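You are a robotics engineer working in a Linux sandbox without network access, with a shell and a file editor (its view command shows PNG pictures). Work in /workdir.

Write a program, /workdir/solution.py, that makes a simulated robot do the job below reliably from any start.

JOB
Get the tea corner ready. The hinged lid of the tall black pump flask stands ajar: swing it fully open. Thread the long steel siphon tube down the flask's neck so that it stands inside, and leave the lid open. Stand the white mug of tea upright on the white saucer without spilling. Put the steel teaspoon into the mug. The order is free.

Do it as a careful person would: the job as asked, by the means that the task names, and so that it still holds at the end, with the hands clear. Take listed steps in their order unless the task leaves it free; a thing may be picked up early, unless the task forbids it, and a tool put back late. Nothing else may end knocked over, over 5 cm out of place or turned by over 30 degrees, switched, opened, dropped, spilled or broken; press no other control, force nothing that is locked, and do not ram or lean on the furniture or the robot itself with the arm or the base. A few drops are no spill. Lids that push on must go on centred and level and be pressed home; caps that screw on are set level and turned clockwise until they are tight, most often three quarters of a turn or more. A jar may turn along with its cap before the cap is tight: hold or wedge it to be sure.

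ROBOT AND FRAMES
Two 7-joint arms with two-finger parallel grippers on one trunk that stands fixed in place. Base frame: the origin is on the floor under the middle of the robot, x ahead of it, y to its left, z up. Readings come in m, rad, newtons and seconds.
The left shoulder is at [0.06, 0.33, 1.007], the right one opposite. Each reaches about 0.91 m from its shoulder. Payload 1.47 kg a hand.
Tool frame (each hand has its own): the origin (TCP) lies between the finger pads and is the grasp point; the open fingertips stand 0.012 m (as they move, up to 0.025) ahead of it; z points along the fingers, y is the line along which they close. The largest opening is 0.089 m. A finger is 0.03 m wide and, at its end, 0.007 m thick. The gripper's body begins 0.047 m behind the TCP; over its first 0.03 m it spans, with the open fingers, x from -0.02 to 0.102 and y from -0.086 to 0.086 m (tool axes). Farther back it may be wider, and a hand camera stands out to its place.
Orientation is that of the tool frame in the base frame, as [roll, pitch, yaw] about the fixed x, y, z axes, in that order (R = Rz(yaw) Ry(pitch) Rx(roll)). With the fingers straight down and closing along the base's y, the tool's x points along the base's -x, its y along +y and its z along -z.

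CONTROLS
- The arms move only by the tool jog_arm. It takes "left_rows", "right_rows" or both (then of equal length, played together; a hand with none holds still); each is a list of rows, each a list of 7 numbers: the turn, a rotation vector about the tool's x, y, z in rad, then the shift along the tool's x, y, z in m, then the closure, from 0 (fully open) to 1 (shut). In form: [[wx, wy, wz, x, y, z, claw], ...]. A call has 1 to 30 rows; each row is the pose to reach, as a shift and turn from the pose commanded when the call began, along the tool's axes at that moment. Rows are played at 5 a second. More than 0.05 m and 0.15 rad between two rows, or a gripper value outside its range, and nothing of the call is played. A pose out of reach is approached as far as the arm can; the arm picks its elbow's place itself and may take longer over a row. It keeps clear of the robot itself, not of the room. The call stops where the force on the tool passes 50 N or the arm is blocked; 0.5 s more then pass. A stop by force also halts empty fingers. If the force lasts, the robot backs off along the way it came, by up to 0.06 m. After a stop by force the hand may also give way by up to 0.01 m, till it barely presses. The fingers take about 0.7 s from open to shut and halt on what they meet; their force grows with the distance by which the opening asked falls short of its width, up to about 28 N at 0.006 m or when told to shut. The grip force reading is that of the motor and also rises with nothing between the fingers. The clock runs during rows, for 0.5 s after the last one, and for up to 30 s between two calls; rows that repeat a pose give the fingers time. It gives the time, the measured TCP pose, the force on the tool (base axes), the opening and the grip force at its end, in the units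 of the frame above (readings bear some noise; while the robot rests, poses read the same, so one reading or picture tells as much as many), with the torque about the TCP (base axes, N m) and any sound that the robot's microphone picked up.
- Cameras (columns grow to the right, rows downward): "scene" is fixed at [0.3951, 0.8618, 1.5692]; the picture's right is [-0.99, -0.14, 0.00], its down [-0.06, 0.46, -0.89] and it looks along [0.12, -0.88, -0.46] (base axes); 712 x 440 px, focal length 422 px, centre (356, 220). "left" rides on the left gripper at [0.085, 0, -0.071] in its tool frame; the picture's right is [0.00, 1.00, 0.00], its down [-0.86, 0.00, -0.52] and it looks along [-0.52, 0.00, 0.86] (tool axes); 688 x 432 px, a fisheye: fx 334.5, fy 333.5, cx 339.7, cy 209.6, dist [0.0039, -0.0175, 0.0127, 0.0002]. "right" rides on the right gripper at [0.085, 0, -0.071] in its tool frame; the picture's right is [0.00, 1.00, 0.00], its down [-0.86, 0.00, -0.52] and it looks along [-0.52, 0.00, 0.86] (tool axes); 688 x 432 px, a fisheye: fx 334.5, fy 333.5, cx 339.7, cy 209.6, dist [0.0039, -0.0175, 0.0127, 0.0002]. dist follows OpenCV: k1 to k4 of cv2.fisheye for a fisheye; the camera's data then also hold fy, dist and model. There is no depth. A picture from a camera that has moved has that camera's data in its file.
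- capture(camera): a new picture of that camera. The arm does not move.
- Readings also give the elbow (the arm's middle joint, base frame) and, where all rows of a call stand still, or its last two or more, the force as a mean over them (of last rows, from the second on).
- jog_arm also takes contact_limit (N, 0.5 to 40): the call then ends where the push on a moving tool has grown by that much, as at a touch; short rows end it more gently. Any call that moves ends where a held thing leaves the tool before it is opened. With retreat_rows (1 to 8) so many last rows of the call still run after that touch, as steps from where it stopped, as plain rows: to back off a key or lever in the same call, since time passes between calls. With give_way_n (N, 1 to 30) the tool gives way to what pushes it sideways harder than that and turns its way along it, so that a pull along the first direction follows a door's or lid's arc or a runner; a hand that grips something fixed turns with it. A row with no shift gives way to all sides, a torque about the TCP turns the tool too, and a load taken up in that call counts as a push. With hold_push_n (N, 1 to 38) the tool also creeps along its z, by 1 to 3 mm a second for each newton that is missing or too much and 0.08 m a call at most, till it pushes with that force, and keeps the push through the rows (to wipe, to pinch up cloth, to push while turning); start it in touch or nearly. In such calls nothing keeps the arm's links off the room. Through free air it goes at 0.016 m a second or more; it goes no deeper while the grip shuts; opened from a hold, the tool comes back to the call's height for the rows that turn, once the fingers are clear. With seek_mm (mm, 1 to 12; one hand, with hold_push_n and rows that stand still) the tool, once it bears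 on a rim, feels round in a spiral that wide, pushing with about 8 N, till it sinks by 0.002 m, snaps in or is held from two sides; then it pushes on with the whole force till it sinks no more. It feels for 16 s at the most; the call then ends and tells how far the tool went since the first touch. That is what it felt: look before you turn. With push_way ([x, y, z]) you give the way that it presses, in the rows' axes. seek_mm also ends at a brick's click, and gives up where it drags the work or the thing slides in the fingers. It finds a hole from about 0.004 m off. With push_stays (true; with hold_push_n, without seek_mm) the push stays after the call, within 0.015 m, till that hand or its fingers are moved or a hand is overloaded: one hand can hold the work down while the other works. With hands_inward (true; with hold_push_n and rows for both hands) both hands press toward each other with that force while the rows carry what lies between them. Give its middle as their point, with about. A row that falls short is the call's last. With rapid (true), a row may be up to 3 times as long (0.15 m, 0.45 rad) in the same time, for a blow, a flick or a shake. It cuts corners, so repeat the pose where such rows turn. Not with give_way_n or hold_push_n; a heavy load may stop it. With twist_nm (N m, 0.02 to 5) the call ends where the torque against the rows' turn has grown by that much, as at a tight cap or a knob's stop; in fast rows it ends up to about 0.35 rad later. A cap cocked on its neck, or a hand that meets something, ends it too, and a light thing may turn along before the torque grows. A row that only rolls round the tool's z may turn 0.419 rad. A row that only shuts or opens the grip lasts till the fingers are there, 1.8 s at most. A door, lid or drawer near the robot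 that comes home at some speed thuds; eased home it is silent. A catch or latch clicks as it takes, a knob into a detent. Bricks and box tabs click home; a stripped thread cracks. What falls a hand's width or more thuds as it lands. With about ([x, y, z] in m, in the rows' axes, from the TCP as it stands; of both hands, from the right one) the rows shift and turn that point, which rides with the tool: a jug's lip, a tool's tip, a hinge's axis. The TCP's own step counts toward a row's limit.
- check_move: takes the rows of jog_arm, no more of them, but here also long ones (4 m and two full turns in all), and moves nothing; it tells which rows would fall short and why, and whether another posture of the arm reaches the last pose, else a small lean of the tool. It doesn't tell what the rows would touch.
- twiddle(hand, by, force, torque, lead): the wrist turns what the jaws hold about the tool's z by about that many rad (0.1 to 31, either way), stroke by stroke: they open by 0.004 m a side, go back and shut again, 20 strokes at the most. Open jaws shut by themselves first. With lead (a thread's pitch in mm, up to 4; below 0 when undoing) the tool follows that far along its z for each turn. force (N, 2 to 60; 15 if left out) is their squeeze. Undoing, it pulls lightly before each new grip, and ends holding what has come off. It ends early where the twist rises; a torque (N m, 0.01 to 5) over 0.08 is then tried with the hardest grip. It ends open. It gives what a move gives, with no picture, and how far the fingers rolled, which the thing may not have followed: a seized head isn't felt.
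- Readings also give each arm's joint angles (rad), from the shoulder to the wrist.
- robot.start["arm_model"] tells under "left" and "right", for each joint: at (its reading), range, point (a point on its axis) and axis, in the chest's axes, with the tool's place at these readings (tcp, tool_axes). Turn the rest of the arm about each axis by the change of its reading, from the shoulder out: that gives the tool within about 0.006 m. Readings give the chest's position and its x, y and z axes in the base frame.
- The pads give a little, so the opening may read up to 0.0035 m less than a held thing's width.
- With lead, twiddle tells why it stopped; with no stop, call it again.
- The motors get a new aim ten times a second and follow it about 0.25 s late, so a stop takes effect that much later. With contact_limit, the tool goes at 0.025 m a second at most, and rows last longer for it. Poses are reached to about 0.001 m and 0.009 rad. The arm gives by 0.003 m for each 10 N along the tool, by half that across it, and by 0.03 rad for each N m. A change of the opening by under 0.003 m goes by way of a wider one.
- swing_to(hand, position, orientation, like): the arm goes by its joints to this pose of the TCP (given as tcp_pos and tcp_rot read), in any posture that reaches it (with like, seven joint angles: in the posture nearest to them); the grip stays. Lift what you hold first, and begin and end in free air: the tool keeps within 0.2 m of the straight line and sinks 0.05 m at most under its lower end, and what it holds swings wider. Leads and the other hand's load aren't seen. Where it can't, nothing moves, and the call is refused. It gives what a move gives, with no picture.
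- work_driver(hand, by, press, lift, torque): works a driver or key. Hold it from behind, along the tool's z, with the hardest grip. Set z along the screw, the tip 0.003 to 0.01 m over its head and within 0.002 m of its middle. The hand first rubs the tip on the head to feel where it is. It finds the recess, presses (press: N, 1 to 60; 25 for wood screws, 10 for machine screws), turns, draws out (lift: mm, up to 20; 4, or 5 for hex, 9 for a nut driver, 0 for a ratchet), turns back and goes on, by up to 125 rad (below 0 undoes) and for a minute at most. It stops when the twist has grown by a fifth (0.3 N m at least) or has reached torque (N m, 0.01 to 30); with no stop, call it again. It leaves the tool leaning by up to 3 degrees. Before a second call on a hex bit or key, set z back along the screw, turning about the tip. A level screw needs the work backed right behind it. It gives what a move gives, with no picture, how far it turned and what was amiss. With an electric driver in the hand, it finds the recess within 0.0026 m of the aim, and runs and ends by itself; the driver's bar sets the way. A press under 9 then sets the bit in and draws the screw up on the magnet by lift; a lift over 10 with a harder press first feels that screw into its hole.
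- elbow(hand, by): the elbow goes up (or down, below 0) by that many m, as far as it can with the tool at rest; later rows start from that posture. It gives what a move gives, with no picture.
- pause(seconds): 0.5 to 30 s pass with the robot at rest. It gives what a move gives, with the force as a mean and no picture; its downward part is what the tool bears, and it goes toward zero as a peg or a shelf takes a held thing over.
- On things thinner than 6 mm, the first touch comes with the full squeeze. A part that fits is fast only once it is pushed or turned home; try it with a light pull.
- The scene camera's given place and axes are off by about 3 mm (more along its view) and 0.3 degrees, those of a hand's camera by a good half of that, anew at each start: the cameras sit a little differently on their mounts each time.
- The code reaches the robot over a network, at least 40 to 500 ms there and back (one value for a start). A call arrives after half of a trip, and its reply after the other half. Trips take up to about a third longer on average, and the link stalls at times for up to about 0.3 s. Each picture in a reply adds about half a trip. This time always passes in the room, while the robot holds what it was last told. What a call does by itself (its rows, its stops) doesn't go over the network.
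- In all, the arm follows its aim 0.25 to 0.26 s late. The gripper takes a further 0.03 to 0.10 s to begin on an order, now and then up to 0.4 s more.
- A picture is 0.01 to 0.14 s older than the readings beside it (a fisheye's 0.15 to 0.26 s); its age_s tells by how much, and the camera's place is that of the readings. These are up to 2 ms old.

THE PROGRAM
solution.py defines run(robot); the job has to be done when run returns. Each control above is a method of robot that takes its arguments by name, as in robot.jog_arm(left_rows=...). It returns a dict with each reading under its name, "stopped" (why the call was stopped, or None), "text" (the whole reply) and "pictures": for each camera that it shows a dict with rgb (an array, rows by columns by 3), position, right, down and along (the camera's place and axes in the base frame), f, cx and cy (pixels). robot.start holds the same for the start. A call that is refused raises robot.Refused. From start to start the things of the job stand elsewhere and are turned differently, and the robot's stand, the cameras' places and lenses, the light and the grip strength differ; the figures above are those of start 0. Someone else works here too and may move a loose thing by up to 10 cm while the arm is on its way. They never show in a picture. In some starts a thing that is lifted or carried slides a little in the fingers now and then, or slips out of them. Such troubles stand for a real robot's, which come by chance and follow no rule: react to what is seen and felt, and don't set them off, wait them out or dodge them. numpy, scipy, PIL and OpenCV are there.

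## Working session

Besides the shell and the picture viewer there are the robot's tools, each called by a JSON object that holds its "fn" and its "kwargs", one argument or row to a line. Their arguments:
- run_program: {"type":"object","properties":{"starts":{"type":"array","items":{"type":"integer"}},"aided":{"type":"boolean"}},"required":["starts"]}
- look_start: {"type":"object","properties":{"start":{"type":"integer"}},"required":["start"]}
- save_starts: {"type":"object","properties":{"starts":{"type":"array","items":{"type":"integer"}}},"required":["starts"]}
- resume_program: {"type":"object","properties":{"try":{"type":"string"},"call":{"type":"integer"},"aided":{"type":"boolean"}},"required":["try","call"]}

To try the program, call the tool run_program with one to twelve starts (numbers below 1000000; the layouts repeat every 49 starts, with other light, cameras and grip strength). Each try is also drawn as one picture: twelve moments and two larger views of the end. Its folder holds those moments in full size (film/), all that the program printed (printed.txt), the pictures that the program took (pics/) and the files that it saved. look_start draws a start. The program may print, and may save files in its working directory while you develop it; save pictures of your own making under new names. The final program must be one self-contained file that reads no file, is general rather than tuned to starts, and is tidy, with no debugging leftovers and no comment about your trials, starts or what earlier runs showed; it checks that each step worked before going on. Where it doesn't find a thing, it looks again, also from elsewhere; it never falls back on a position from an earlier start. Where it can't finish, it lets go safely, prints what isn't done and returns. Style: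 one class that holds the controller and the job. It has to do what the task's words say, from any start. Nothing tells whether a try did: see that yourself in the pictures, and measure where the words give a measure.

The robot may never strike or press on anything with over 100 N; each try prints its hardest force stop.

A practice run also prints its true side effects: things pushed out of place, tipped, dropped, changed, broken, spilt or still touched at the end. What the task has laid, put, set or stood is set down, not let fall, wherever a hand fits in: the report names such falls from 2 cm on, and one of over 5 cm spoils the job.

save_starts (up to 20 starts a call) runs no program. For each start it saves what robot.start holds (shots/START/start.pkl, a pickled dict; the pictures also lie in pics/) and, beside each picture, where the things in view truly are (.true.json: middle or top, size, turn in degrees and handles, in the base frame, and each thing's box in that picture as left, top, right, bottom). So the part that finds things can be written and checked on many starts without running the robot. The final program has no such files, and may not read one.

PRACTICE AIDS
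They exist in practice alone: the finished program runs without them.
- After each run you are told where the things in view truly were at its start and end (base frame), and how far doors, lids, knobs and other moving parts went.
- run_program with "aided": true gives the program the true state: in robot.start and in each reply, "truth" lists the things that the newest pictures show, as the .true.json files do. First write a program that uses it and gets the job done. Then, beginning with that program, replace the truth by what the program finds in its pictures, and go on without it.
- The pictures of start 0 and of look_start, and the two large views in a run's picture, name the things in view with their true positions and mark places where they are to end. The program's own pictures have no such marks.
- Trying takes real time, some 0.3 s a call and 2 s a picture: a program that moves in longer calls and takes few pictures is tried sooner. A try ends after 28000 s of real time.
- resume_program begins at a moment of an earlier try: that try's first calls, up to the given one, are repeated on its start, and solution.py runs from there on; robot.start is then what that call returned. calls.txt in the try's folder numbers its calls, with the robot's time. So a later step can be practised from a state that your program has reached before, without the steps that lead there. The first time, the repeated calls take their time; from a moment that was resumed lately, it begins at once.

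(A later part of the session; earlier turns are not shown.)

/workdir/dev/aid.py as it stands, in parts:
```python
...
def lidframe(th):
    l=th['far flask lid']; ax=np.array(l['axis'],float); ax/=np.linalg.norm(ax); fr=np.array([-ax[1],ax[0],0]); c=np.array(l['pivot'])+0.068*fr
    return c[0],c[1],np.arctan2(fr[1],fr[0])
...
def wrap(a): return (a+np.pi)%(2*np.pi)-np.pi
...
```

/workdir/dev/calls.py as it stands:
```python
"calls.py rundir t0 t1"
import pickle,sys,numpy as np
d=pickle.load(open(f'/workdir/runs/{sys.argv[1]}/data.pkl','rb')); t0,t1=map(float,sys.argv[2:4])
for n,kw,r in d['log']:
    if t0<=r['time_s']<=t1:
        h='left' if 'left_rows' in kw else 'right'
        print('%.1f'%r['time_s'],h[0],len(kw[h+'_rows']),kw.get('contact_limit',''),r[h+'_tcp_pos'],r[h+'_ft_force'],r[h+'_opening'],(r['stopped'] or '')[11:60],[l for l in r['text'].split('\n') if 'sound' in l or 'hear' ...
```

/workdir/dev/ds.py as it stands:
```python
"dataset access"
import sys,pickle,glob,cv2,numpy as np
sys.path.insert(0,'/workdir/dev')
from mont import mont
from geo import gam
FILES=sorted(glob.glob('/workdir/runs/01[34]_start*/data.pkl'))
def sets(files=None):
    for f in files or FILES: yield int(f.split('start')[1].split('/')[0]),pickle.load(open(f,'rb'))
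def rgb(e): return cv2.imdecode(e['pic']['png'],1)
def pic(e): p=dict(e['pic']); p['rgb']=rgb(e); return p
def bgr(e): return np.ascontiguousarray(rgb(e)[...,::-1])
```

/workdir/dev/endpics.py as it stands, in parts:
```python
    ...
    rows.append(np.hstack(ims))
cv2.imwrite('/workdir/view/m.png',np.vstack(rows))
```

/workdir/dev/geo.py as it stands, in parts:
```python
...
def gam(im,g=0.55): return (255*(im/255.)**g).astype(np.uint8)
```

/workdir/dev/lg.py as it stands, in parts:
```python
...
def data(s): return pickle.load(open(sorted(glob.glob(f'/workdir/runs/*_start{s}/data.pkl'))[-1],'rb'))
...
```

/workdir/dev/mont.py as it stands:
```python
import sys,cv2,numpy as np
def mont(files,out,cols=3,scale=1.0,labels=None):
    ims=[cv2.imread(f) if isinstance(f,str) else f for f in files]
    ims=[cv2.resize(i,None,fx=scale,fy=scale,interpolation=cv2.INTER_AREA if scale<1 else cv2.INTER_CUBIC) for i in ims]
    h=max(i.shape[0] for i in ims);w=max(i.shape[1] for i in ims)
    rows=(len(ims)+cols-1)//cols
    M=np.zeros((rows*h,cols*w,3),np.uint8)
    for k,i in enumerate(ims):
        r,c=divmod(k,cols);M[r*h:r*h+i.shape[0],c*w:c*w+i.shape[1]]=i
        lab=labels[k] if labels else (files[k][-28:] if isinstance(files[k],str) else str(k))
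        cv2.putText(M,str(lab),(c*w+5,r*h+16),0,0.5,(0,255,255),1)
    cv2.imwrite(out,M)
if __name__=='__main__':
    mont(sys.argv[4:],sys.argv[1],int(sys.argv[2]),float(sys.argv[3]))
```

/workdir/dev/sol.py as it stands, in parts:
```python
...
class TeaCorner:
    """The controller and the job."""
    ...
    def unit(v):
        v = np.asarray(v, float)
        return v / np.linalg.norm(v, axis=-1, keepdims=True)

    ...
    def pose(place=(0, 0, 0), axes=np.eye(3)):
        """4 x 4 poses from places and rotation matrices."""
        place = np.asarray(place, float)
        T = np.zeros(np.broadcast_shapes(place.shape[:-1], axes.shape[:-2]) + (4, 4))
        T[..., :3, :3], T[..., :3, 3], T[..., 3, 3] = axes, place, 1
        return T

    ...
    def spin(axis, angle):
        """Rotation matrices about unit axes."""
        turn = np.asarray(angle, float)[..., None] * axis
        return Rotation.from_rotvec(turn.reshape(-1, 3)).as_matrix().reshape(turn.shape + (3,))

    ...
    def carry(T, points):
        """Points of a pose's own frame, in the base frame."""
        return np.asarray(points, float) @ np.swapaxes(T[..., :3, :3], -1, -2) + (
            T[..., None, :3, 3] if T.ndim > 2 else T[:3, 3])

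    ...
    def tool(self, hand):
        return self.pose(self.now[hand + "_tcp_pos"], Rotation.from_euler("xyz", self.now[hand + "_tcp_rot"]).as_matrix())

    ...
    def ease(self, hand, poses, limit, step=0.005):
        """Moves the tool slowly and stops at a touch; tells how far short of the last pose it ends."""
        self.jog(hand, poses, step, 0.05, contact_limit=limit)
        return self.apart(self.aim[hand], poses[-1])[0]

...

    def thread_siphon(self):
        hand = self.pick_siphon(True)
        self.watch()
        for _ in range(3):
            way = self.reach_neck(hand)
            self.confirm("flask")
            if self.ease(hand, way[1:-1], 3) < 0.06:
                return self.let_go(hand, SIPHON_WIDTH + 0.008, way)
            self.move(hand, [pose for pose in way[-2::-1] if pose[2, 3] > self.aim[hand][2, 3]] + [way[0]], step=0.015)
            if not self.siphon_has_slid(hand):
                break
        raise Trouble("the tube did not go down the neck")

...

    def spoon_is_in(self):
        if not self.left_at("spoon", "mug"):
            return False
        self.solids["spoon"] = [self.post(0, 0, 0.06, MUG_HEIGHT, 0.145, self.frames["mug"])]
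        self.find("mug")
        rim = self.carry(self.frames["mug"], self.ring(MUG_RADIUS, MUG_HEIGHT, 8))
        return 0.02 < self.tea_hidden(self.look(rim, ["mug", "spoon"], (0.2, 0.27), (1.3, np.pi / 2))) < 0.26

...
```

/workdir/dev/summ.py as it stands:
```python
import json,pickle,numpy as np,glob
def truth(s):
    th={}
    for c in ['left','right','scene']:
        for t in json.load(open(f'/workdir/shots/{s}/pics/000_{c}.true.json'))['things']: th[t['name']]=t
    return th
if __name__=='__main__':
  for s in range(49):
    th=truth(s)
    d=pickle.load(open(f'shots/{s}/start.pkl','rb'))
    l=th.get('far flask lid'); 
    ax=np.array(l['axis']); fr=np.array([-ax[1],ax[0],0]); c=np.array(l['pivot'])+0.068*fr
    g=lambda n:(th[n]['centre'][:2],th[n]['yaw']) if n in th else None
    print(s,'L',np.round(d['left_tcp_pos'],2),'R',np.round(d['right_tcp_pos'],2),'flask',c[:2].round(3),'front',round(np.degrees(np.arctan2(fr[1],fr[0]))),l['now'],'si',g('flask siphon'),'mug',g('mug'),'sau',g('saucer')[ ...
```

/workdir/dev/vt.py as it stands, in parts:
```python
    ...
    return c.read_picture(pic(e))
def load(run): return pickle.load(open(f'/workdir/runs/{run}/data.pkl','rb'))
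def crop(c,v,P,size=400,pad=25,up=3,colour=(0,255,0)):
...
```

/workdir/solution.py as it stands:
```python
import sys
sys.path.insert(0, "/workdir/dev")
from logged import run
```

{"fn": "run_program", "kwargs": {
  "starts": [1028,1037,1038,1039,1040,1041,1042,1043,1044,1045],
  "aided": true
}}

```text
start 1028: the program ran to its end; ended at 388 s after 147 calls; force stops 0; side effects: none; picture: runs/032_start1028/film.png
truly, at the start (base frame, m): far flask lid middle [0.71, -0.267, 1.243], turned to 34.3 degrees (shut 0.0, open 95.0); flask siphon middle [0.418, -0.147, 0.915], turned 148.0 degrees; mug middle [0.6, 0.159, 0.945], turned 90.0 degrees; saucer middle [0.456, 0.183, 0.911], turned 178.0 degrees; teaspoon middle [0.506, -0.086, 0.907], turned -86.0 degrees; far flask pump middle [0.684, -0.272, 1.251], slid to -0.0 (shut 0.0, open 0.022); pump flask middle [0.731, -0.263, 1.046], turned 101.0 degrees
truly, at the end (base frame, m): far flask lid middle [0.625, -0.283, 1.263], turned to 95.0 degrees (shut 0.0, open 95.0); flask siphon middle [0.719, -0.263, 1.074], turned 18.0 degrees; mug middle [0.454, 0.203, 0.952], turned 90.0 degrees; saucer middle [0.456, 0.183, 0.911], turned 178.0 degrees; teaspoon middle [0.479, 0.191, 0.978], turned -174.0 degrees
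truly, parts that move: far flask lid turns from 0 (shut) to 95 (open) degrees: 34.3 at the start, 34 to 95 on the way, 95 at the end; far flask pump slides from 0 (shut) to 22 (open) mm: -0 at the start, -0 to -0 on the way, -0 at the end; soap bottle flip cap turns from 0 (shut) to 160 (open) degrees: 152 at the start, 152 to 152 on the way, 152 at the end; tap spout turns from 0 (shut) to 115 (open) degrees: 0 at the start, 0 to 0 on the way, 0 at the end; tap lever turns from 0 (shut) to 45 (open) degrees: -0 at the start, -0 to -0 on the way, -0 at the end; far window handle turns from 0 (shut) to 90 (open) degrees: 0 at the start, 0 to 0 on the way, 0 at the end
The tea corner is ready.

start 1037: the program ran to its end; ended at 539 s after 187 calls; force stops 0; side effects: none; picture: runs/032_start1037/film.png
truly, at the start (base frame, m): far flask lid middle [0.611, -0.175, 1.243], turned to 34.3 degrees (shut 0.0, open 95.0); flask siphon middle [0.468, -0.097, 0.915], turned 148.0 degrees; mug middle [0.667, 0.184, 0.945], turned -170.0 degrees; saucer middle [0.48, 0.19, 0.911], turned -90.0 degrees; teaspoon middle [0.517, 0.066, 0.907], turned -175.0 degrees; pump flask middle [0.616, -0.196, 1.046], turned 12.0 degrees; far flask pump middle [0.606, -0.149, 1.251], slid to -0.0 (shut 0.0, open 0.022)
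truly, at the end (base frame, m): far flask lid middle [0.594, -0.09, 1.263], turned to 95.0 degrees (shut 0.0, open 95.0); flask siphon middle [0.609, -0.188, 1.074], turned 81.0 degrees; mug middle [0.469, 0.174, 0.952], turned -124.0 degrees; saucer middle [0.48, 0.19, 0.911], turned -90.0 degrees; teaspoon middle [0.47, 0.166, 0.978], turned 77.0 degrees; pump flask middle [0.616, -0.196, 1.046], turned 11.0 degrees
truly, parts that move: far flask lid turns from 0 (shut) to 95 (open) degrees: 34.3 at the start, 34.3 to 95 on the way, 95 at the end; far flask pump slides from 0 (shut) to 22 (open) mm: -0 at the start, -0 to -0 on the way, -0 at the end; soap bottle flip cap turns from 0 (shut) to 160 (open) degrees: 152 at the start, 152 to 152 on the way, 152 at the end; far window handle turns from 0 (shut) to 90 (open) degrees: 0 at the start, 0 to 0 on the way, 0 at the end; tap lever turns from 0 (shut) to 45 (open) degrees: -0 at the start, -0 to -0 on the way, -0 at the end; tap spout turns from 0 (shut) to 115 (open) degrees: 0 at the start, 0 to 0 on the way, 0 at the end
Trouble: the siphon slipped out of the fingers.
The tea corner is ready.

start 1038: the program ran to its end; ended at 356 s after 131 calls; force stops 0; side effects: none; picture: runs/032_start1038/film.png
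truly, at the start (base frame, m): far flask lid middle [0.617, -0.612, 1.243], turned to 34.3 degrees (shut 0.0, open 95.0); flask siphon middle [0.318, -0.447, 0.915], turned 148.0 degrees; flask top [0.609, -0.614, 0.949], turned -78.0 degrees; mug middle [0.5, -0.141, 0.945], turned 90.0 degrees; saucer middle [0.305, -0.136, 0.911], turned -119.0 degrees; teaspoon middle [0.477, -0.417, 0.907], turned -161.0 degrees; tap spout middle [0.651, 0.196, 1.162], turned to 0.0 degrees (shut 0.0, open 115.0)
truly, at the end (base frame, m): far flask lid middle [0.701, -0.594, 1.263], turned to 95.0 degrees (shut 0.0, open 95.0); flask siphon middle [0.61, -0.612, 1.074], turned -157.0 degrees; mug middle [0.303, -0.117, 0.952], turned 90.0 degrees; saucer middle [0.305, -0.136, 0.911], turned -119.0 degrees; teaspoon middle [0.301, -0.113, 0.977], turned -90.0 degrees
truly, parts that move: far flask lid turns from 0 (shut) to 95 (open) degrees: 34.3 at the start, 34.3 to 95 on the way, 95 at the end; tap spout turns from 0 (shut) to 115 (open) degrees: 0 at the start, 0 to 0 on the way, 0 at the end; soap bottle flip cap turns from 0 (shut) to 160 (open) degrees: 152 at the start, 152 to 152 on the way, 152 at the end; tap lever turns from 0 (shut) to 45 (open) degrees: -0 at the start, -0 to -0 on the way, -0 at the end; far flask pump slides from 0 (shut) to 22 (open) mm: -0 at the start, -0 to -0 on the way, -0 at the end; far window handle turns from 0 (shut) to 90 (open) degrees: 0 at the start, 0 to 0 on the way, 0 at the end; far sliding window slides from 0 (shut) to 520 (open) mm: 0 at the start, 0 to 0 on the way, 0 at the end
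The tea corner is ready.

start 1039: the program ran to its end; ended at 383 s after 137 calls; force stops 0; side effects: none; picture: runs/032_start1039/film.png
truly, at the start (base frame, m): far flask lid middle [0.672, -0.195, 1.243], turned to 34.3 degrees (shut 0.0, open 95.0); flask siphon middle [0.468, -0.097, 0.915], turned 148.0 degrees; mug middle [0.636, 0.245, 0.945], turned 5.0 degrees; saucer middle [0.424, 0.219, 0.911], turned 73.0 degrees; teaspoon middle [0.561, 0.06, 0.907], turned -85.0 degrees; pump flask middle [0.685, -0.212, 1.046], turned 36.0 degrees; far flask pump middle [0.656, -0.173, 1.251], slid to -0.0 (shut 0.0, open 0.022)
truly, at the end (base frame, m): far flask lid middle [0.621, -0.123, 1.263], turned to 95.0 degrees (shut 0.0, open 95.0); flask siphon middle [0.674, -0.206, 1.074], turned -3.0 degrees; saucer middle [0.424, 0.219, 0.911], turned 73.0 degrees
truly, parts that move: far flask lid turns from 0 (shut) to 95 (open) degrees: 34.3 at the start, 34.3 to 95 on the way, 95 at the end; far flask pump slides from 0 (shut) to 22 (open) mm: -0 at the start, -0 to -0 on the way, -0 at the end; soap bottle flip cap turns from 0 (shut) to 160 (open) degrees: 152 at the start, 152 to 152 on the way, 152 at the end; far window handle turns from 0 (shut) to 90 (open) degrees: 0 at the start, 0 to 0 on the way, 0 at the end; tap spout turns from 0 (shut) to 115 (open) degrees: 0 at the start, 0 to 0 on the way, 0 at the end; tap lever turns from 0 (shut) to 45 (open) degrees: -0 at the start, -0 to -0 on the way, -0 at the end
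The tea corner is ready.

start 1040: the program ran to its end; ended at 371 s after 134 calls; force stops 0; side effects: none; picture: runs/032_start1040/film.png
truly, at the start (base frame, m): far flask lid middle [0.709, -0.287, 1.243], turned to 34.3 degrees (shut 0.0, open 95.0); flask siphon middle [0.468, -0.097, 0.915], turned 148.0 degrees; flask top [0.707, -0.295, 0.949], turned -14.0 degrees; mug middle [0.651, 0.227, 0.945], turned 48.0 degrees; saucer middle [0.439, 0.203, 0.911], turned -21.0 degrees; teaspoon middle [0.54, 0.07, 0.907], turned 0.0 degrees; pump flask middle [0.704, -0.308, 1.046], turned -14.0 degrees; far flask pump middle [0.716, -0.261, 1.251], slid to -0.0 (shut 0.0, open 0.022)
truly, at the end (base frame, m): far flask lid middle [0.73, -0.203, 1.263], turned to 95.0 degrees (shut 0.0, open 95.0); flask siphon middle [0.705, -0.295, 1.074], turned -138.0 degrees; mug middle [0.45, 0.217, 0.952], turned 48.0 degrees; saucer middle [0.439, 0.203, 0.911], turned -21.0 degrees; teaspoon middle [0.459, 0.219, 0.979], turned -146.0 degrees
truly, parts that move: far flask lid turns from 0 (shut) to 95 (open) degrees: 34.3 at the start, 34.3 to 95 on the way, 95 at the end; far flask pump slides from 0 (shut) to 22 (open) mm: -0 at the start, -0 to -0 on the way, -0 at the end; soap bottle flip cap turns from 0 (shut) to 160 (open) degrees: 152 at the start, 152 to 152 on the way, 152 at the end; tap spout turns from 0 (shut) to 115 (open) degrees: 0 at the start, 0 to 0 on the way, 0 at the end; tap lever turns from 0 (shut) to 45 (open) degrees: -0 at the start, -0 to -0 on the way, -0 at the end; far window handle turns from 0 (shut) to 90 (open) degrees: 0 at the start, 0 to 0 on the way, 0 at the end
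The tea corner is ready.

start 1041: the program ran to its end; ended at 357 s after 135 calls; force stops 0; side effects: none; picture: runs/032_start1041/film.png
truly, at the start (base frame, m): far flask lid middle [0.618, -0.264, 1.243], turned to 34.3 degrees (shut 0.0, open 95.0); flask siphon middle [0.468, -0.097, 0.915], turned 148.0 degrees; flask top [0.618, -0.256, 0.949], turned 177.0 degrees; mug middle [0.658, 0.195, 0.945], turned -156.0 degrees; saucer middle [0.461, 0.152, 0.911], turned 174.0 degrees; teaspoon middle [0.629, -0.046, 0.907], turned 167.0 degrees; pump flask middle [0.619, -0.243, 1.046], turned 177.0 degrees
truly, at the end (base frame, m): far flask lid middle [0.612, -0.35, 1.263], turned to 95.0 degrees (shut 0.0, open 95.0); flask siphon middle [0.616, -0.259, 1.074], turned 117.0 degrees; flask top [0.618, -0.256, 0.949], turned 176.0 degrees; mug middle [0.445, 0.144, 0.952], turned -156.0 degrees; saucer middle [0.461, 0.152, 0.911], turned 174.0 degrees; teaspoon middle [0.475, 0.165, 0.974], turned -140.0 degrees
truly, parts that move: far flask lid turns from 0 (shut) to 95 (open) degrees: 34.3 at the start, 34.3 to 95 on the way, 95 at the end; soap bottle flip cap turns from 0 (shut) to 160 (open) degrees: 152 at the start, 152 to 152 on the way, 152 at the end; far flask pump slides from 0 (shut) to 22 (open) mm: -0 at the start, -0 to -0 on the way, -0 at the end; far window handle turns from 0 (shut) to 90 (open) degrees: 0 at the start, 0 to 0 on the way, 0 at the end; tap lever turns from 0 (shut) to 45 (open) degrees: -0 at the start, -0 to -0 on the way, -0 at the end; tap spout turns from 0 (shut) to 115 (open) degrees: 0 at the start, 0 to 0 on the way, 0 at the end
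The tea corner is ready.

start 1042: the program ran to its end; ended at 351 s after 134 calls; force stops 0; side effects: none; picture: runs/032_start1042/film.png
truly, at the start (base frame, m): far flask lid middle [0.75, -0.162, 1.243], turned to 34.3 degrees (shut 0.0, open 95.0); flask siphon middle [0.518, -0.097, 0.915], turned 148.0 degrees; mug middle [0.69, 0.259, 0.945], turned -12.0 degrees; saucer middle [0.49, 0.193, 0.911], turned -110.0 degrees; teaspoon middle [0.563, 0.045, 0.907], turned 0.0 degrees
truly, at the end (base frame, m): far flask lid middle [0.824, -0.116, 1.263], turned to 95.0 degrees (shut 0.0, open 95.0); flask siphon middle [0.758, -0.158, 1.081], turned -151.0 degrees; mug middle [0.508, 0.193, 0.952], turned -10.0 degrees; saucer middle [0.49, 0.193, 0.911], turned -110.0 degrees; teaspoon middle [0.501, 0.215, 0.976], turned -125.0 degrees
truly, parts that move: far flask lid turns from 0 (shut) to 95 (open) degrees: 34.3 at the start, 34.3 to 95 on the way, 95 at the end; soap bottle flip cap turns from 0 (shut) to 160 (open) degrees: 152 at the start, 152 to 152 on the way, 152 at the end; far flask pump slides from 0 (shut) to 22 (open) mm: -0 at the start, -0 to -0 on the way, -0 at the end; tap lever turns from 0 (shut) to 45 (open) degrees: -0 at the start, -0 to -0 on the way, -0 at the end; far window handle turns from 0 (shut) to 90 (open) degrees: 0 at the start, 0 to 0 on the way, 0 at the end; tap spout turns from 0 (shut) to 115 (open) degrees: 0 at the start, 0 to 0 on the way, 0 at the end
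The tea corner is ready.

start 1043: the program ran to its end; ended at 431 s after 140 calls; force stops 0; side effects: none; picture: runs/032_start1043/film.png
truly, at the start (base frame, m): far flask lid middle [0.712, -0.274, 1.243], turned to 34.3 degrees (shut 0.0, open 95.0); flask siphon middle [0.518, -0.097, 0.915], turned 148.0 degrees; flask top [0.716, -0.281, 0.949], turned 31.0 degrees; mug middle [0.7, 0.209, 0.945], turned 90.0 degrees; saucer middle [0.549, 0.193, 0.911], turned -10.0 degrees; teaspoon middle [0.508, 0.056, 0.907], turned -5.0 degrees; far flask pump middle [0.698, -0.251, 1.251], slid to -0.0 (shut 0.0, open 0.022)
truly, at the end (base frame, m): far flask lid middle [0.668, -0.199, 1.263], turned to 95.0 degrees (shut 0.0, open 95.0); flask siphon middle [0.718, -0.28, 1.074], turned -144.0 degrees; mug middle [0.546, 0.208, 0.952], turned 113.0 degrees; saucer middle [0.549, 0.193, 0.911], turned -10.0 degrees; teaspoon middle [0.57, 0.174, 0.977], turned 134.0 degrees
truly, parts that move: far flask lid turns from 0 (shut) to 95 (open) degrees: 34.3 at the start, 34.3 to 95 on the way, 95 at the end; far flask pump slides from 0 (shut) to 22 (open) mm: -0 at the start, -0 to -0 on the way, -0 at the end; soap bottle flip cap turns from 0 (shut) to 160 (open) degrees: 152 at the start, 152 to 152 on the way, 152 at the end; tap lever turns from 0 (shut) to 45 (open) degrees: -0 at the start, -0 to -0 on the way, -0 at the end; tap spout turns from 0 (shut) to 115 (open) degrees: 0 at the start, 0 to 0 on the way, 0 at the end; far window handle turns from 0 (shut) to 90 (open) degrees: 0 at the start, 0 to 0 on the way, 0 at the end
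The tea corner is ready.

start 1044: the program ran to its end; ended at 439 s after 155 calls; force stops 0; side effects: none; picture: runs/032_start1044/film.png
truly, at the start (base frame, m): far flask lid middle [0.628, -0.245, 1.243], turned to 34.3 degrees (shut 0.0, open 95.0); flask siphon middle [0.368, -0.097, 0.915], turned 148.0 degrees; mug middle [0.544, 0.211, 0.945], turned 172.0 degrees; saucer middle [0.38, 0.19, 0.911], turned -90.0 degrees; teaspoon middle [0.44, 0.07, 0.907], turned 0.0 degrees; pump flask middle [0.623, -0.266, 1.046], turned -12.0 degrees; far flask pump middle [0.633, -0.219, 1.251], slid to -0.0 (shut 0.0, open 0.022); bottle cap middle [0.626, 0.064, 1.187], turned -140.0 degrees; soap bottle flip cap middle [0.705, 0.204, 1.106], turned to 152.0 degrees (shut 0.0, open 160.0); bottle cap middle [0.703, 0.138, 1.187], turned -132.0 degrees; tap spout middle [0.701, 0.546, 1.162], turned to 0.0 degrees (shut 0.0, open 115.0); water bottle middle [0.626, 0.064, 1.045], turned -140.0 degrees
truly, at the end (base frame, m): far flask lid middle [0.648, -0.16, 1.263], turned to 95.0 degrees (shut 0.0, open 95.0); flask siphon middle [0.624, -0.254, 1.074], turned -126.0 degrees; mug middle [0.356, 0.196, 0.952], turned 167.0 degrees; saucer middle [0.38, 0.19, 0.911], turned -90.0 degrees; teaspoon middle [0.371, 0.168, 0.977], turned 80.0 degrees
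truly, parts that move: far flask lid turns from 0 (shut) to 95 (open) degrees: 34.3 at the start, 34.3 to 95 on the way, 95 at the end; far flask pump slides from 0 (shut) to 22 (open) mm: -0 at the start, -0 to -0 on the way, -0 at the end; soap bottle flip cap turns from 0 (shut) to 160 (open) degrees: 152 at the start, 152 to 152 on the way, 152 at the end; tap spout turns from 0 (shut) to 115 (open) degrees: 0 at the start, 0 to 0 on the way, 0 at the end; tap lever turns from 0 (shut) to 45 (open) degrees: -0 at the start, -0 to -0 on the way, -0 at the end
Trouble: the mug slipped out of the fingers.
The tea corner is ready.

start 1045: the program ran to its end; ended at 364 s after 135 calls; force stops 0; side effects: none; picture: runs/032_start1045/film.png
truly, at the start (base frame, m): far flask lid middle [0.746, -0.303, 1.243], turned to 34.3 degrees (shut 0.0, open 95.0); flask siphon middle [0.518, -0.097, 0.915], turned 148.0 degrees; flask top [0.739, -0.298, 0.949], turned -125.0 degrees; mug middle [0.7, 0.209, 0.945], turned 90.0 degrees; saucer middle [0.521, 0.225, 0.911], turned 12.0 degrees; teaspoon middle [0.59, 0.07, 0.907], turned 0.0 degrees
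truly, at the end (base frame, m): far flask lid middle [0.817, -0.352, 1.263], turned to 95.0 degrees (shut 0.0, open 95.0); flask siphon middle [0.739, -0.302, 1.074], turned 177.0 degrees; mug middle [0.521, 0.247, 0.952], turned 89.0 degrees; saucer middle [0.521, 0.225, 0.911], turned 12.0 degrees; teaspoon middle [0.533, 0.214, 0.974], turned 133.0 degrees
truly, parts that move: far flask lid turns from 0 (shut) to 95 (open) degrees: 34.3 at the start, 34.3 to 95 on the way, 95 at the end; soap bottle flip cap turns from 0 (shut) to 160 (open) degrees: 152 at the start, 152 to 152 on the way, 152 at the end; far window handle turns from 0 (shut) to 90 (open) degrees: 0 at the start, 0 to 0 on the way, 0 at the end; far flask pump slides from 0 (shut) to 22 (open) mm: -0 at the start, -0 to -0 on the way, -0 at the end; tap lever turns from 0 (shut) to 45 (open) degrees: -0 at the start, -0 to -0 on the way, -0 at the end; tap spout turns from 0 (shut) to 115 (open) degrees: 0 at the start, 0 to 0 on the way, 0 at the end
The tea corner is ready.
```

```bash
cd /workdir; W=120 dev/lg 032_start1042 | grep "rise\|ease\|covered"; for s in 1028 1037 1038 1039 1040 1041 1043 1044 1045; do echo $s $(grep -h "rise" runs/032_start$s/log.txt | cut -c12-45); done; cat > /tmp/q10.py <<'E'
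from ds import *
ims=[]
for run,tag in (('032_start1042','neck_is'),('024_start365','neck_is'),('032_start1045','neck_is'),('032_start1039','spoon_is_in')):
    d=pickle.load(open(f'/workdir/runs/{run}/data.pkl','rb'))
    e=[e for e in d['data'] if tag in e['tag'] and e['cam']!='scene'][-1]
    im=gam(bgr(e),0.55); ims.append(cv2.putText(cv2.resize(im[20:220,240:440],(320,320),interpolation=cv2.INTER_CUBIC),run,(3,14),0,0.5,(0,255,255),1))
    print(run,e['th']['flask siphon'],np.round(np.r_[lidframe(e['th'])],3),e['now'][e['cam']+'_tcp_pos'])
cv2.imwrite('/workdir/view/m.png',np.hstack(ims))
E
dev/py /tmp/q10.py | cut -c1-330
```

```text
 156 44 rise 0.016 grip [-0.588 -0.003]
 193 59 #21 covered True
 238 83 ease place_mug left short 0.015 [0.0, 0.5, -3.2]
 282 105 ease take<pick_spoon<place_spoon left short 0.003 [0.6, 0.8, 0.8]
1028 rise 0.06 grip [-0.342 -0.01 ]
1037 rise 0.016 grip [-0.588 -0.003] rise 0.016 grip [-0.773 -0.001]
1038 rise 0.016 grip [-0.695 -0.003]
1039 rise 0.11 grip [-0.469 -0.004]
1040 rise 0.016 grip [-0.695 -0.003]
1041 rise 0.016 grip [-0.469 -0.01 ]
1043 rise 0.045 grip [-0.342 -0.01 ]
1044 rise 0.016 grip [-0.695 -0.003]
1045 rise 0.016 grip [-0.469 -0.004]
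Traceback (most recent call last):
  File "/tmp/q10.py", line 7, in <module>
    print(run,e['th']['flask siphon'],np.round(np.r_[lidframe(e['th'])],3),e['now'][e['cam']+'_tcp_pos'])
                                                     ^^^^^^^^
NameError: name 'lidframe' is not defined
```

View /workdir/view/m.png

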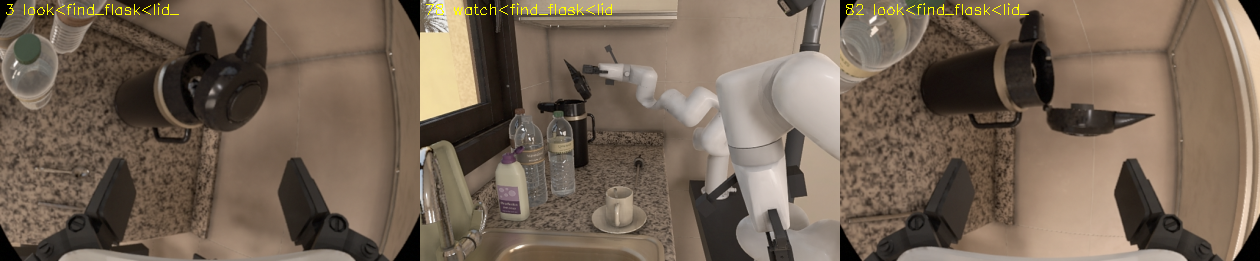

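```bash
cd /workdir && sed -i '1a from aid import lidframe' /tmp/q10.py && dev/py /tmp/q10.py | cut -c1-330
```

```text
032_start1042 {'name': 'flask siphon', 'centre': [0.758, -0.158, 1.081], 'size': [0.047, 0.047, 0.237], 'yaw': -151.0, 'tilt': 10, 'foot_top_z': [0.96, 1.202]} [ 0.743 -0.166 -2.584] [0.6693, -0.0362, 1.2696]
024_start365 {'name': 'flask siphon', 'centre': [0.629, -0.304, 1.081], 'size': [0.047, 0.047, 0.237], 'yaw': 171.0, 'tilt': 11, 'foot_top_z': [0.96, 1.203]} [ 0.613 -0.298  2.848] [0.5968, -0.1533, 1.2393]
032_start1045 {'name': 'flask siphon', 'centre': [0.739, -0.302, 1.074], 'size': [0.047, 0.047, 0.237], 'yaw': 177.0, 'tilt': 2, 'foot_top_z': [0.955, 1.193]} [ 0.739 -0.299  2.548] [0.6155, -0.291, 1.2511]
032_start1039 {'name': 'flask siphon', 'centre': [0.674, -0.206, 1.074], 'size': [0.047, 0.047, 0.237], 'yaw': -3.0, 'tilt': 2, 'foot_top_z': [0.954, 1.193]} [ 0.675 -0.201 -0.963] [0.4312, 0.2613, 1.1484]
```

View /workdir/view/m.png

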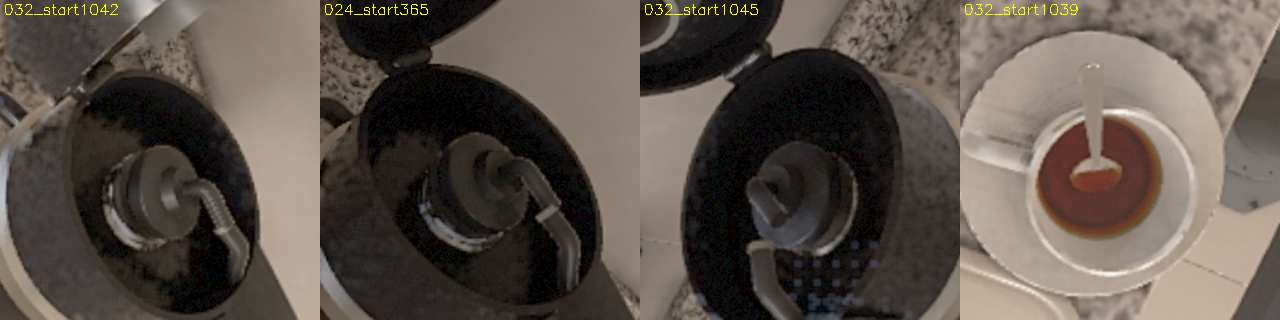

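```bash
cd /workdir && cat > /tmp/q11.py <<'E'
from aid import *
import glob
rows=[]
for f in sorted(glob.glob('/workdir/runs/0[1-9]*/data.pkl')):
    try: d=pickle.load(open(f,'rb')); th=d['data'][-1]['th']; s=th['flask siphon']
    except Exception: continue
    if s['centre'][2]<1.05 or s['centre'][2]>1.1: continue
    rel=np.degrees(wrap(np.radians(s['yaw'])-lidframe(th)[2]))
    import re,os
    lg=f.replace('data.pkl','log.txt'); r=re.findall(r'rise ([\d.]+)',open(lg).read()) if os.path.exists(lg) else []
    rows.append((round(rel),s['centre'][2],s.get('tilt'),r[-1] if r else '',f.split('/')[-2].replace('_start','_')))
rows.sort(); print(len(rows))
for r in rows:
    if abs(r[0])<32 or r[1]>1.0755: print(*r)
print(np.histogram([r[0] for r in rows],np.arange(-180,181,30))[0]); print(sorted(r[2] or 0 for r in rows)[-12:])
E
dev/py /tmp/q11.py
```

```text
99
-31 1.074 2 0.03 028_388
-30 1.074 1 0.03 030_1025
-30 1.074 3 0.016 023_375
-30 1.074 3 0.016 030_1020
-28 1.074 1 0.045 031_1025
-23 1.074 3  014_295
-21 1.074 1 0.016 032_1044
-18 1.074 2 0.016 030_1021
-18 1.074 3 0.016 021_358
-15 1.074 3 0.008 015_131
-12 1.074 3 0.008 021_356
-8 1.074 1 0.016 016_205
-7 1.074 3 0.016 030_1023
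-6 1.074 3 0.016 023_376
-4 1.074 1  014_131
-4 1.074 2 0.016 027_384
-3 1.081 10 0.016 032_1042
-1 1.074 3 0.045 023_371
1 1.074 3  014_205
3 1.074 1 0.008 018_352
4 1.074 3 0.016 027_378
5 1.074 2 0.008 022_367
5 1.074 3 0.008 024_356
6 1.074 3 0.016 030_1013
7 1.074 1 0.06 032_1028
8 1.081 11 0.008 024_365
11 1.074 1 0.008 021_360
11 1.074 1 0.016 032_1038
12 1.074 2 0.016 031_1026
14 1.074 1  014_110
14 1.074 1 0.016 030_1022
16 1.074 2 0.016 021_355
16 1.074 3 0.016 028_390
17 1.074 2 0.008 022_369
20 1.074 1  014_234
20 1.074 1 0.06 016_146
21 1.074 1 0.016 028_386
22 1.074 2 0.016 031_1027
26 1.074 3 0.016 027_381
27 1.074 0 0.008 022_368
27 1.074 1 0.016 028_385
27 1.074 2 0.03 030_1019
28 1.074 2 0.03 021_361
28 1.074 2 0.06 027_380
30 1.074 2 0.016 032_1041
30 1.074 3 0.016 028_389
31 1.074 2 0.016 016_67
31 1.074 2 0.016 032_1045
[ 0  0  2 11  8 17 26 13  8  6  5  3]
[3, 3, 3, 3, 3, 3, 3, 3, 3, 3, 10, 11]
```

```bash
cd /workdir && cat > /tmp/q12.py <<'E'
from aid import *
import glob,re,os
rows=[]
for f in sorted(glob.glob('/workdir/runs/0[2-9]*/data.pkl')+glob.glob('/workdir/runs/01[68]*/data.pkl')):
    try:
        d=pickle.load(open(f,'rb')); th=d['data'][-1]['th']; s=th['flask siphon']
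        e=[e for e in d['data'] if 'thread_siphon' in e['tag'] and 'confirm' in e['tag'] and (len(e['load']['left']) or len(e['load']['right']))][-1]
    except Exception: continue
    if s['centre'][2]<1.05 or s['centre'][2]>1.1: continue
    h='left' if len(e['load']['left']) else 'right'; L=e['load'][h]
    r=[r for n,kw,r in d['log'] if r['time_s']>e['now']['time_s'] and 'contact_limit' in kw][0]
    T=TeaCorner.pose(r[h+'_tcp_pos'],Rotation.from_euler('xyz',r[h+'_tcp_rot']).as_matrix()); p=TeaCorner.carry(T,L[:,:3]); ax=TeaCorner.unit(p[3]-p[-1]); o=p[3]+0.04*ax
    fx,fy,fh=lidframe(th); R=TeaCorner.spin(Z,-fh)
    rel=np.degrees(wrap(np.radians(s['yaw'])-fh))
    rows.append((round(1000*(o[2]-1.166)),round(np.degrees(np.arccos(ax[2]))),round(np.degrees(wrap(np.arctan2(ax[1],ax[0])-fh))),(1000*(R@(o-(fx,fy,0))))[:2].round(0),'outlet',round(rel),'COCKED' if s['centre'][2]>1.0755 else '',f.split('/')[-2].replace('_start','_')))
rows.sort(key=lambda r:r[1])
for r in rows:
    if r[0]<22 and (abs(r[5])<20 or r[1]>10): print(*r)
print(len(rows),sum(r[0]<22 for r in rows))
E
dev/py /tmp/q12.py
```

```text
86 0
```

```bash
cd /workdir && sed -i 's/if r\[0\]<22 and/if r[0]<rows0+14 and/; s/^for r in rows:/rows0=min(r[0] for r in rows); print(rows0)\nfor r in rows:/; s/sum(r\[0\]<22/sum(r[0]<rows0+14/' /tmp/q12.py; dev/py /tmp/q12.py
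```

```text
86
95 27 81 [ 7. 63.] outlet -6  023_376
96 28 -93 [ -4. -65.] outlet -18  021_358
93 29 -67 [ 24. -57.] outlet 171  022_363
97 29 106 [-17.  64.] outlet 12  031_1026
96 30 -71 [ 20. -61.] outlet -8  016_205
89 30 -119 [-32. -55.] outlet 3  018_352
88 30 87 [ 3. 66.] outlet 17  022_369
86 30 -72 [ 16. -64.] outlet 8 COCKED 024_365
97 30 68 [22. 65.] outlet -7  030_1023
98 31 -95 [ -9. -70.] outlet -78  018_351
95 31 108 [-26.  67.] outlet 16  021_355
89 31 52 [43. 55.] outlet 33  022_365
89 31 -94 [ -3. -70.] outlet 159  032_1037
94 32 -77 [ 17. -71.] outlet 4  027_378
86 14
```

```bash
cd /workdir && python3 - <<'E'
s=open('/tmp/q12.py').read()
s=s.replace("r=[r for n,kw,r in d['log'] if r['time_s']>e['now']['time_s'] and 'contact_limit' in kw][0]","r=[r for n,kw,r in d['log'] if r['time_s']>e['now']['time_s'] and r[h+'_opening']>0.051][0]").replace("rows0+14","22")
open('/tmp/q12.py','w').write(s)
E
dev/py /tmp/q12.py
```

```text
7
8 0 -49 [-1.  1.] outlet 3  018_352
8 0 -156 [-0. -1.] outlet -12  021_356
8 0 74 [-1.  2.] outlet 11  021_360
7 0 134 [-0.  0.] outlet 17  022_369
8 0 -131 [-1. -0.] outlet 5  024_356
8 1 -146 [-5. -1.] outlet 8 COCKED 024_365
16 4 77 [-2.  1.] outlet 16  021_355
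16 4 -174 [-4.  1.] outlet -6  023_376
16 4 -159 [-3.  0.] outlet -4  027_384
16 4 114 [1. 2.] outlet 12  031_1026
17 5 -153 [-3. -0.] outlet 6  030_1013
17 5 168 [-4.  4.] outlet -18  030_1021
16 5 107 [-2.  2.] outlet 14  030_1022
16 6 41 [2. 3.] outlet -7  030_1023
15 6 -63 [ 1. -5.] outlet 11  032_1038
17 8 -34 [ 3. -1.] outlet -8  016_205
15 9 -156 [-9. -2.] outlet -18  021_358
16 9 139 [-6.  7.] outlet 16  028_390
16 9 -145 [-8. -2.] outlet -3 COCKED 032_1042
15 10 -76 [ 2. -8.] outlet 4  027_378
16 11 137 [-5.  7.] outlet -30  030_1020
14 11 143 [-5.  5.] outlet -34  032_1040
17 13 175 [-9.  2.] outlet 22  031_1027
13 14 -169 [-7. -5.] outlet 31  016_67
15 14 113 [ 0. 10.] outlet -37  021_354
86 41
```

```bash
cd /workdir && cat dev/exp_seat.py; sed -n 42,52p runs/032_start1042/calls.txt; dev/py dev/calls.py 032_start1042 150 175 | cut -c1-140
```

```text
"release heights and offsets over the neck (aided, resumed just before the release)"
from aid import *
def run(robot):
    now=robot.start; h='right'; c=TeaCorner.__new__(TeaCorner); c.now=now; c.robot=robot; c.aim={h:c.tool(h)}; c.claw={h:1.}; c.load={h:[]}; c.resting={}
    def state():
        t=[t for t in robot.capture(camera=h)['truth'] if t['name']=='flask siphon'][0]; return t
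    P=c.aim[h]; t=state(); print(t['centre'],t['tilt'],P[:3,3],P[:3,2])
    dz=0
    for up in (0.008,0.008,0,0.008,0,0.016,0,0.008):
        c.move(h,[c.shifted(P,(dz+up)*Z)],step=.004); t0=state()
        c.set_fingers(h,SIPHON_WIDTH+.008); robot.pause(seconds=1.0); t=state()
        print('up',up,t0['centre'],t0['tilt'],'->',t['centre'],t['tilt'])
        # take it again where it stands, and bring it back to the same offset
        seated=t['centre'][2]<1.077
        side=np.array([-0.006,0.001,0])*seated
        c.move(h,[c.shifted(P,side)],step=.004); c.set_fingers(h,0); t=state(); dz=1.0825-t['centre'][2]
        c.move(h,[c.shifted(P,side+(dz+0.004)*Z),c.shifted(P,(dz+0.004)*Z)],step=.004)
42 136.8 s capture
43 149.3 s jog_arm
44 155.7 s jog_arm
45 155.9 s capture
46 162.0 s jog_arm
47 167.8 s jog_arm
48 168.9 s jog_arm
49 171.7 s jog_arm
50 171.8 s capture
51 175.7 s jog_arm
52 177.0 s jog_arm
155.7 r 29  [0.6389, -0.0467, 1.3409] [0.1, 0.2, -0.3] 0.0459  
162.0 r 27 3 [0.7181, -0.1083, 1.2715] [0.2, 0.6, -0.3] 0.0459  
167.8 r 26 3 [0.7463, -0.1606, 1.1855] [-0.9, -0.5, -0.3] 0.0459  
168.9 r 2  [0.7463, -0.1604, 1.1857] [-1.0, 0.9, 0.5] 0.0548  
171.7 r 11 3 [0.7126, -0.1674, 1.2238] [0.6, -0.8, -0.4] 0.0548  
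```

```bash
cd /workdir && ls && cat dev/build.py && wc -l dev/parts/*.py
```

```text
dev
pics
runs
shots
solution.py
start0
view
import glob,sys
def source(): return ''.join(open(f).read() for f in sorted(glob.glob('/workdir/dev/parts/*.py')))
if __name__=='__main__':
    s=source(); open('/workdir/dev/sol.py','w').write(s)
    if len(sys.argv)>1: open('/workdir/solution.py','w').write(s)
  120 dev/parts/0_head.py
  469 dev/parts/1_core.py
  127 dev/parts/2a_sight.py
  165 dev/parts/2b_things.py
   52 dev/parts/2c_flask.py
  100 dev/parts/2d_track.py
   58 dev/parts/3a_take.py
  505 dev/parts/3b_job.py
 1596 total
```

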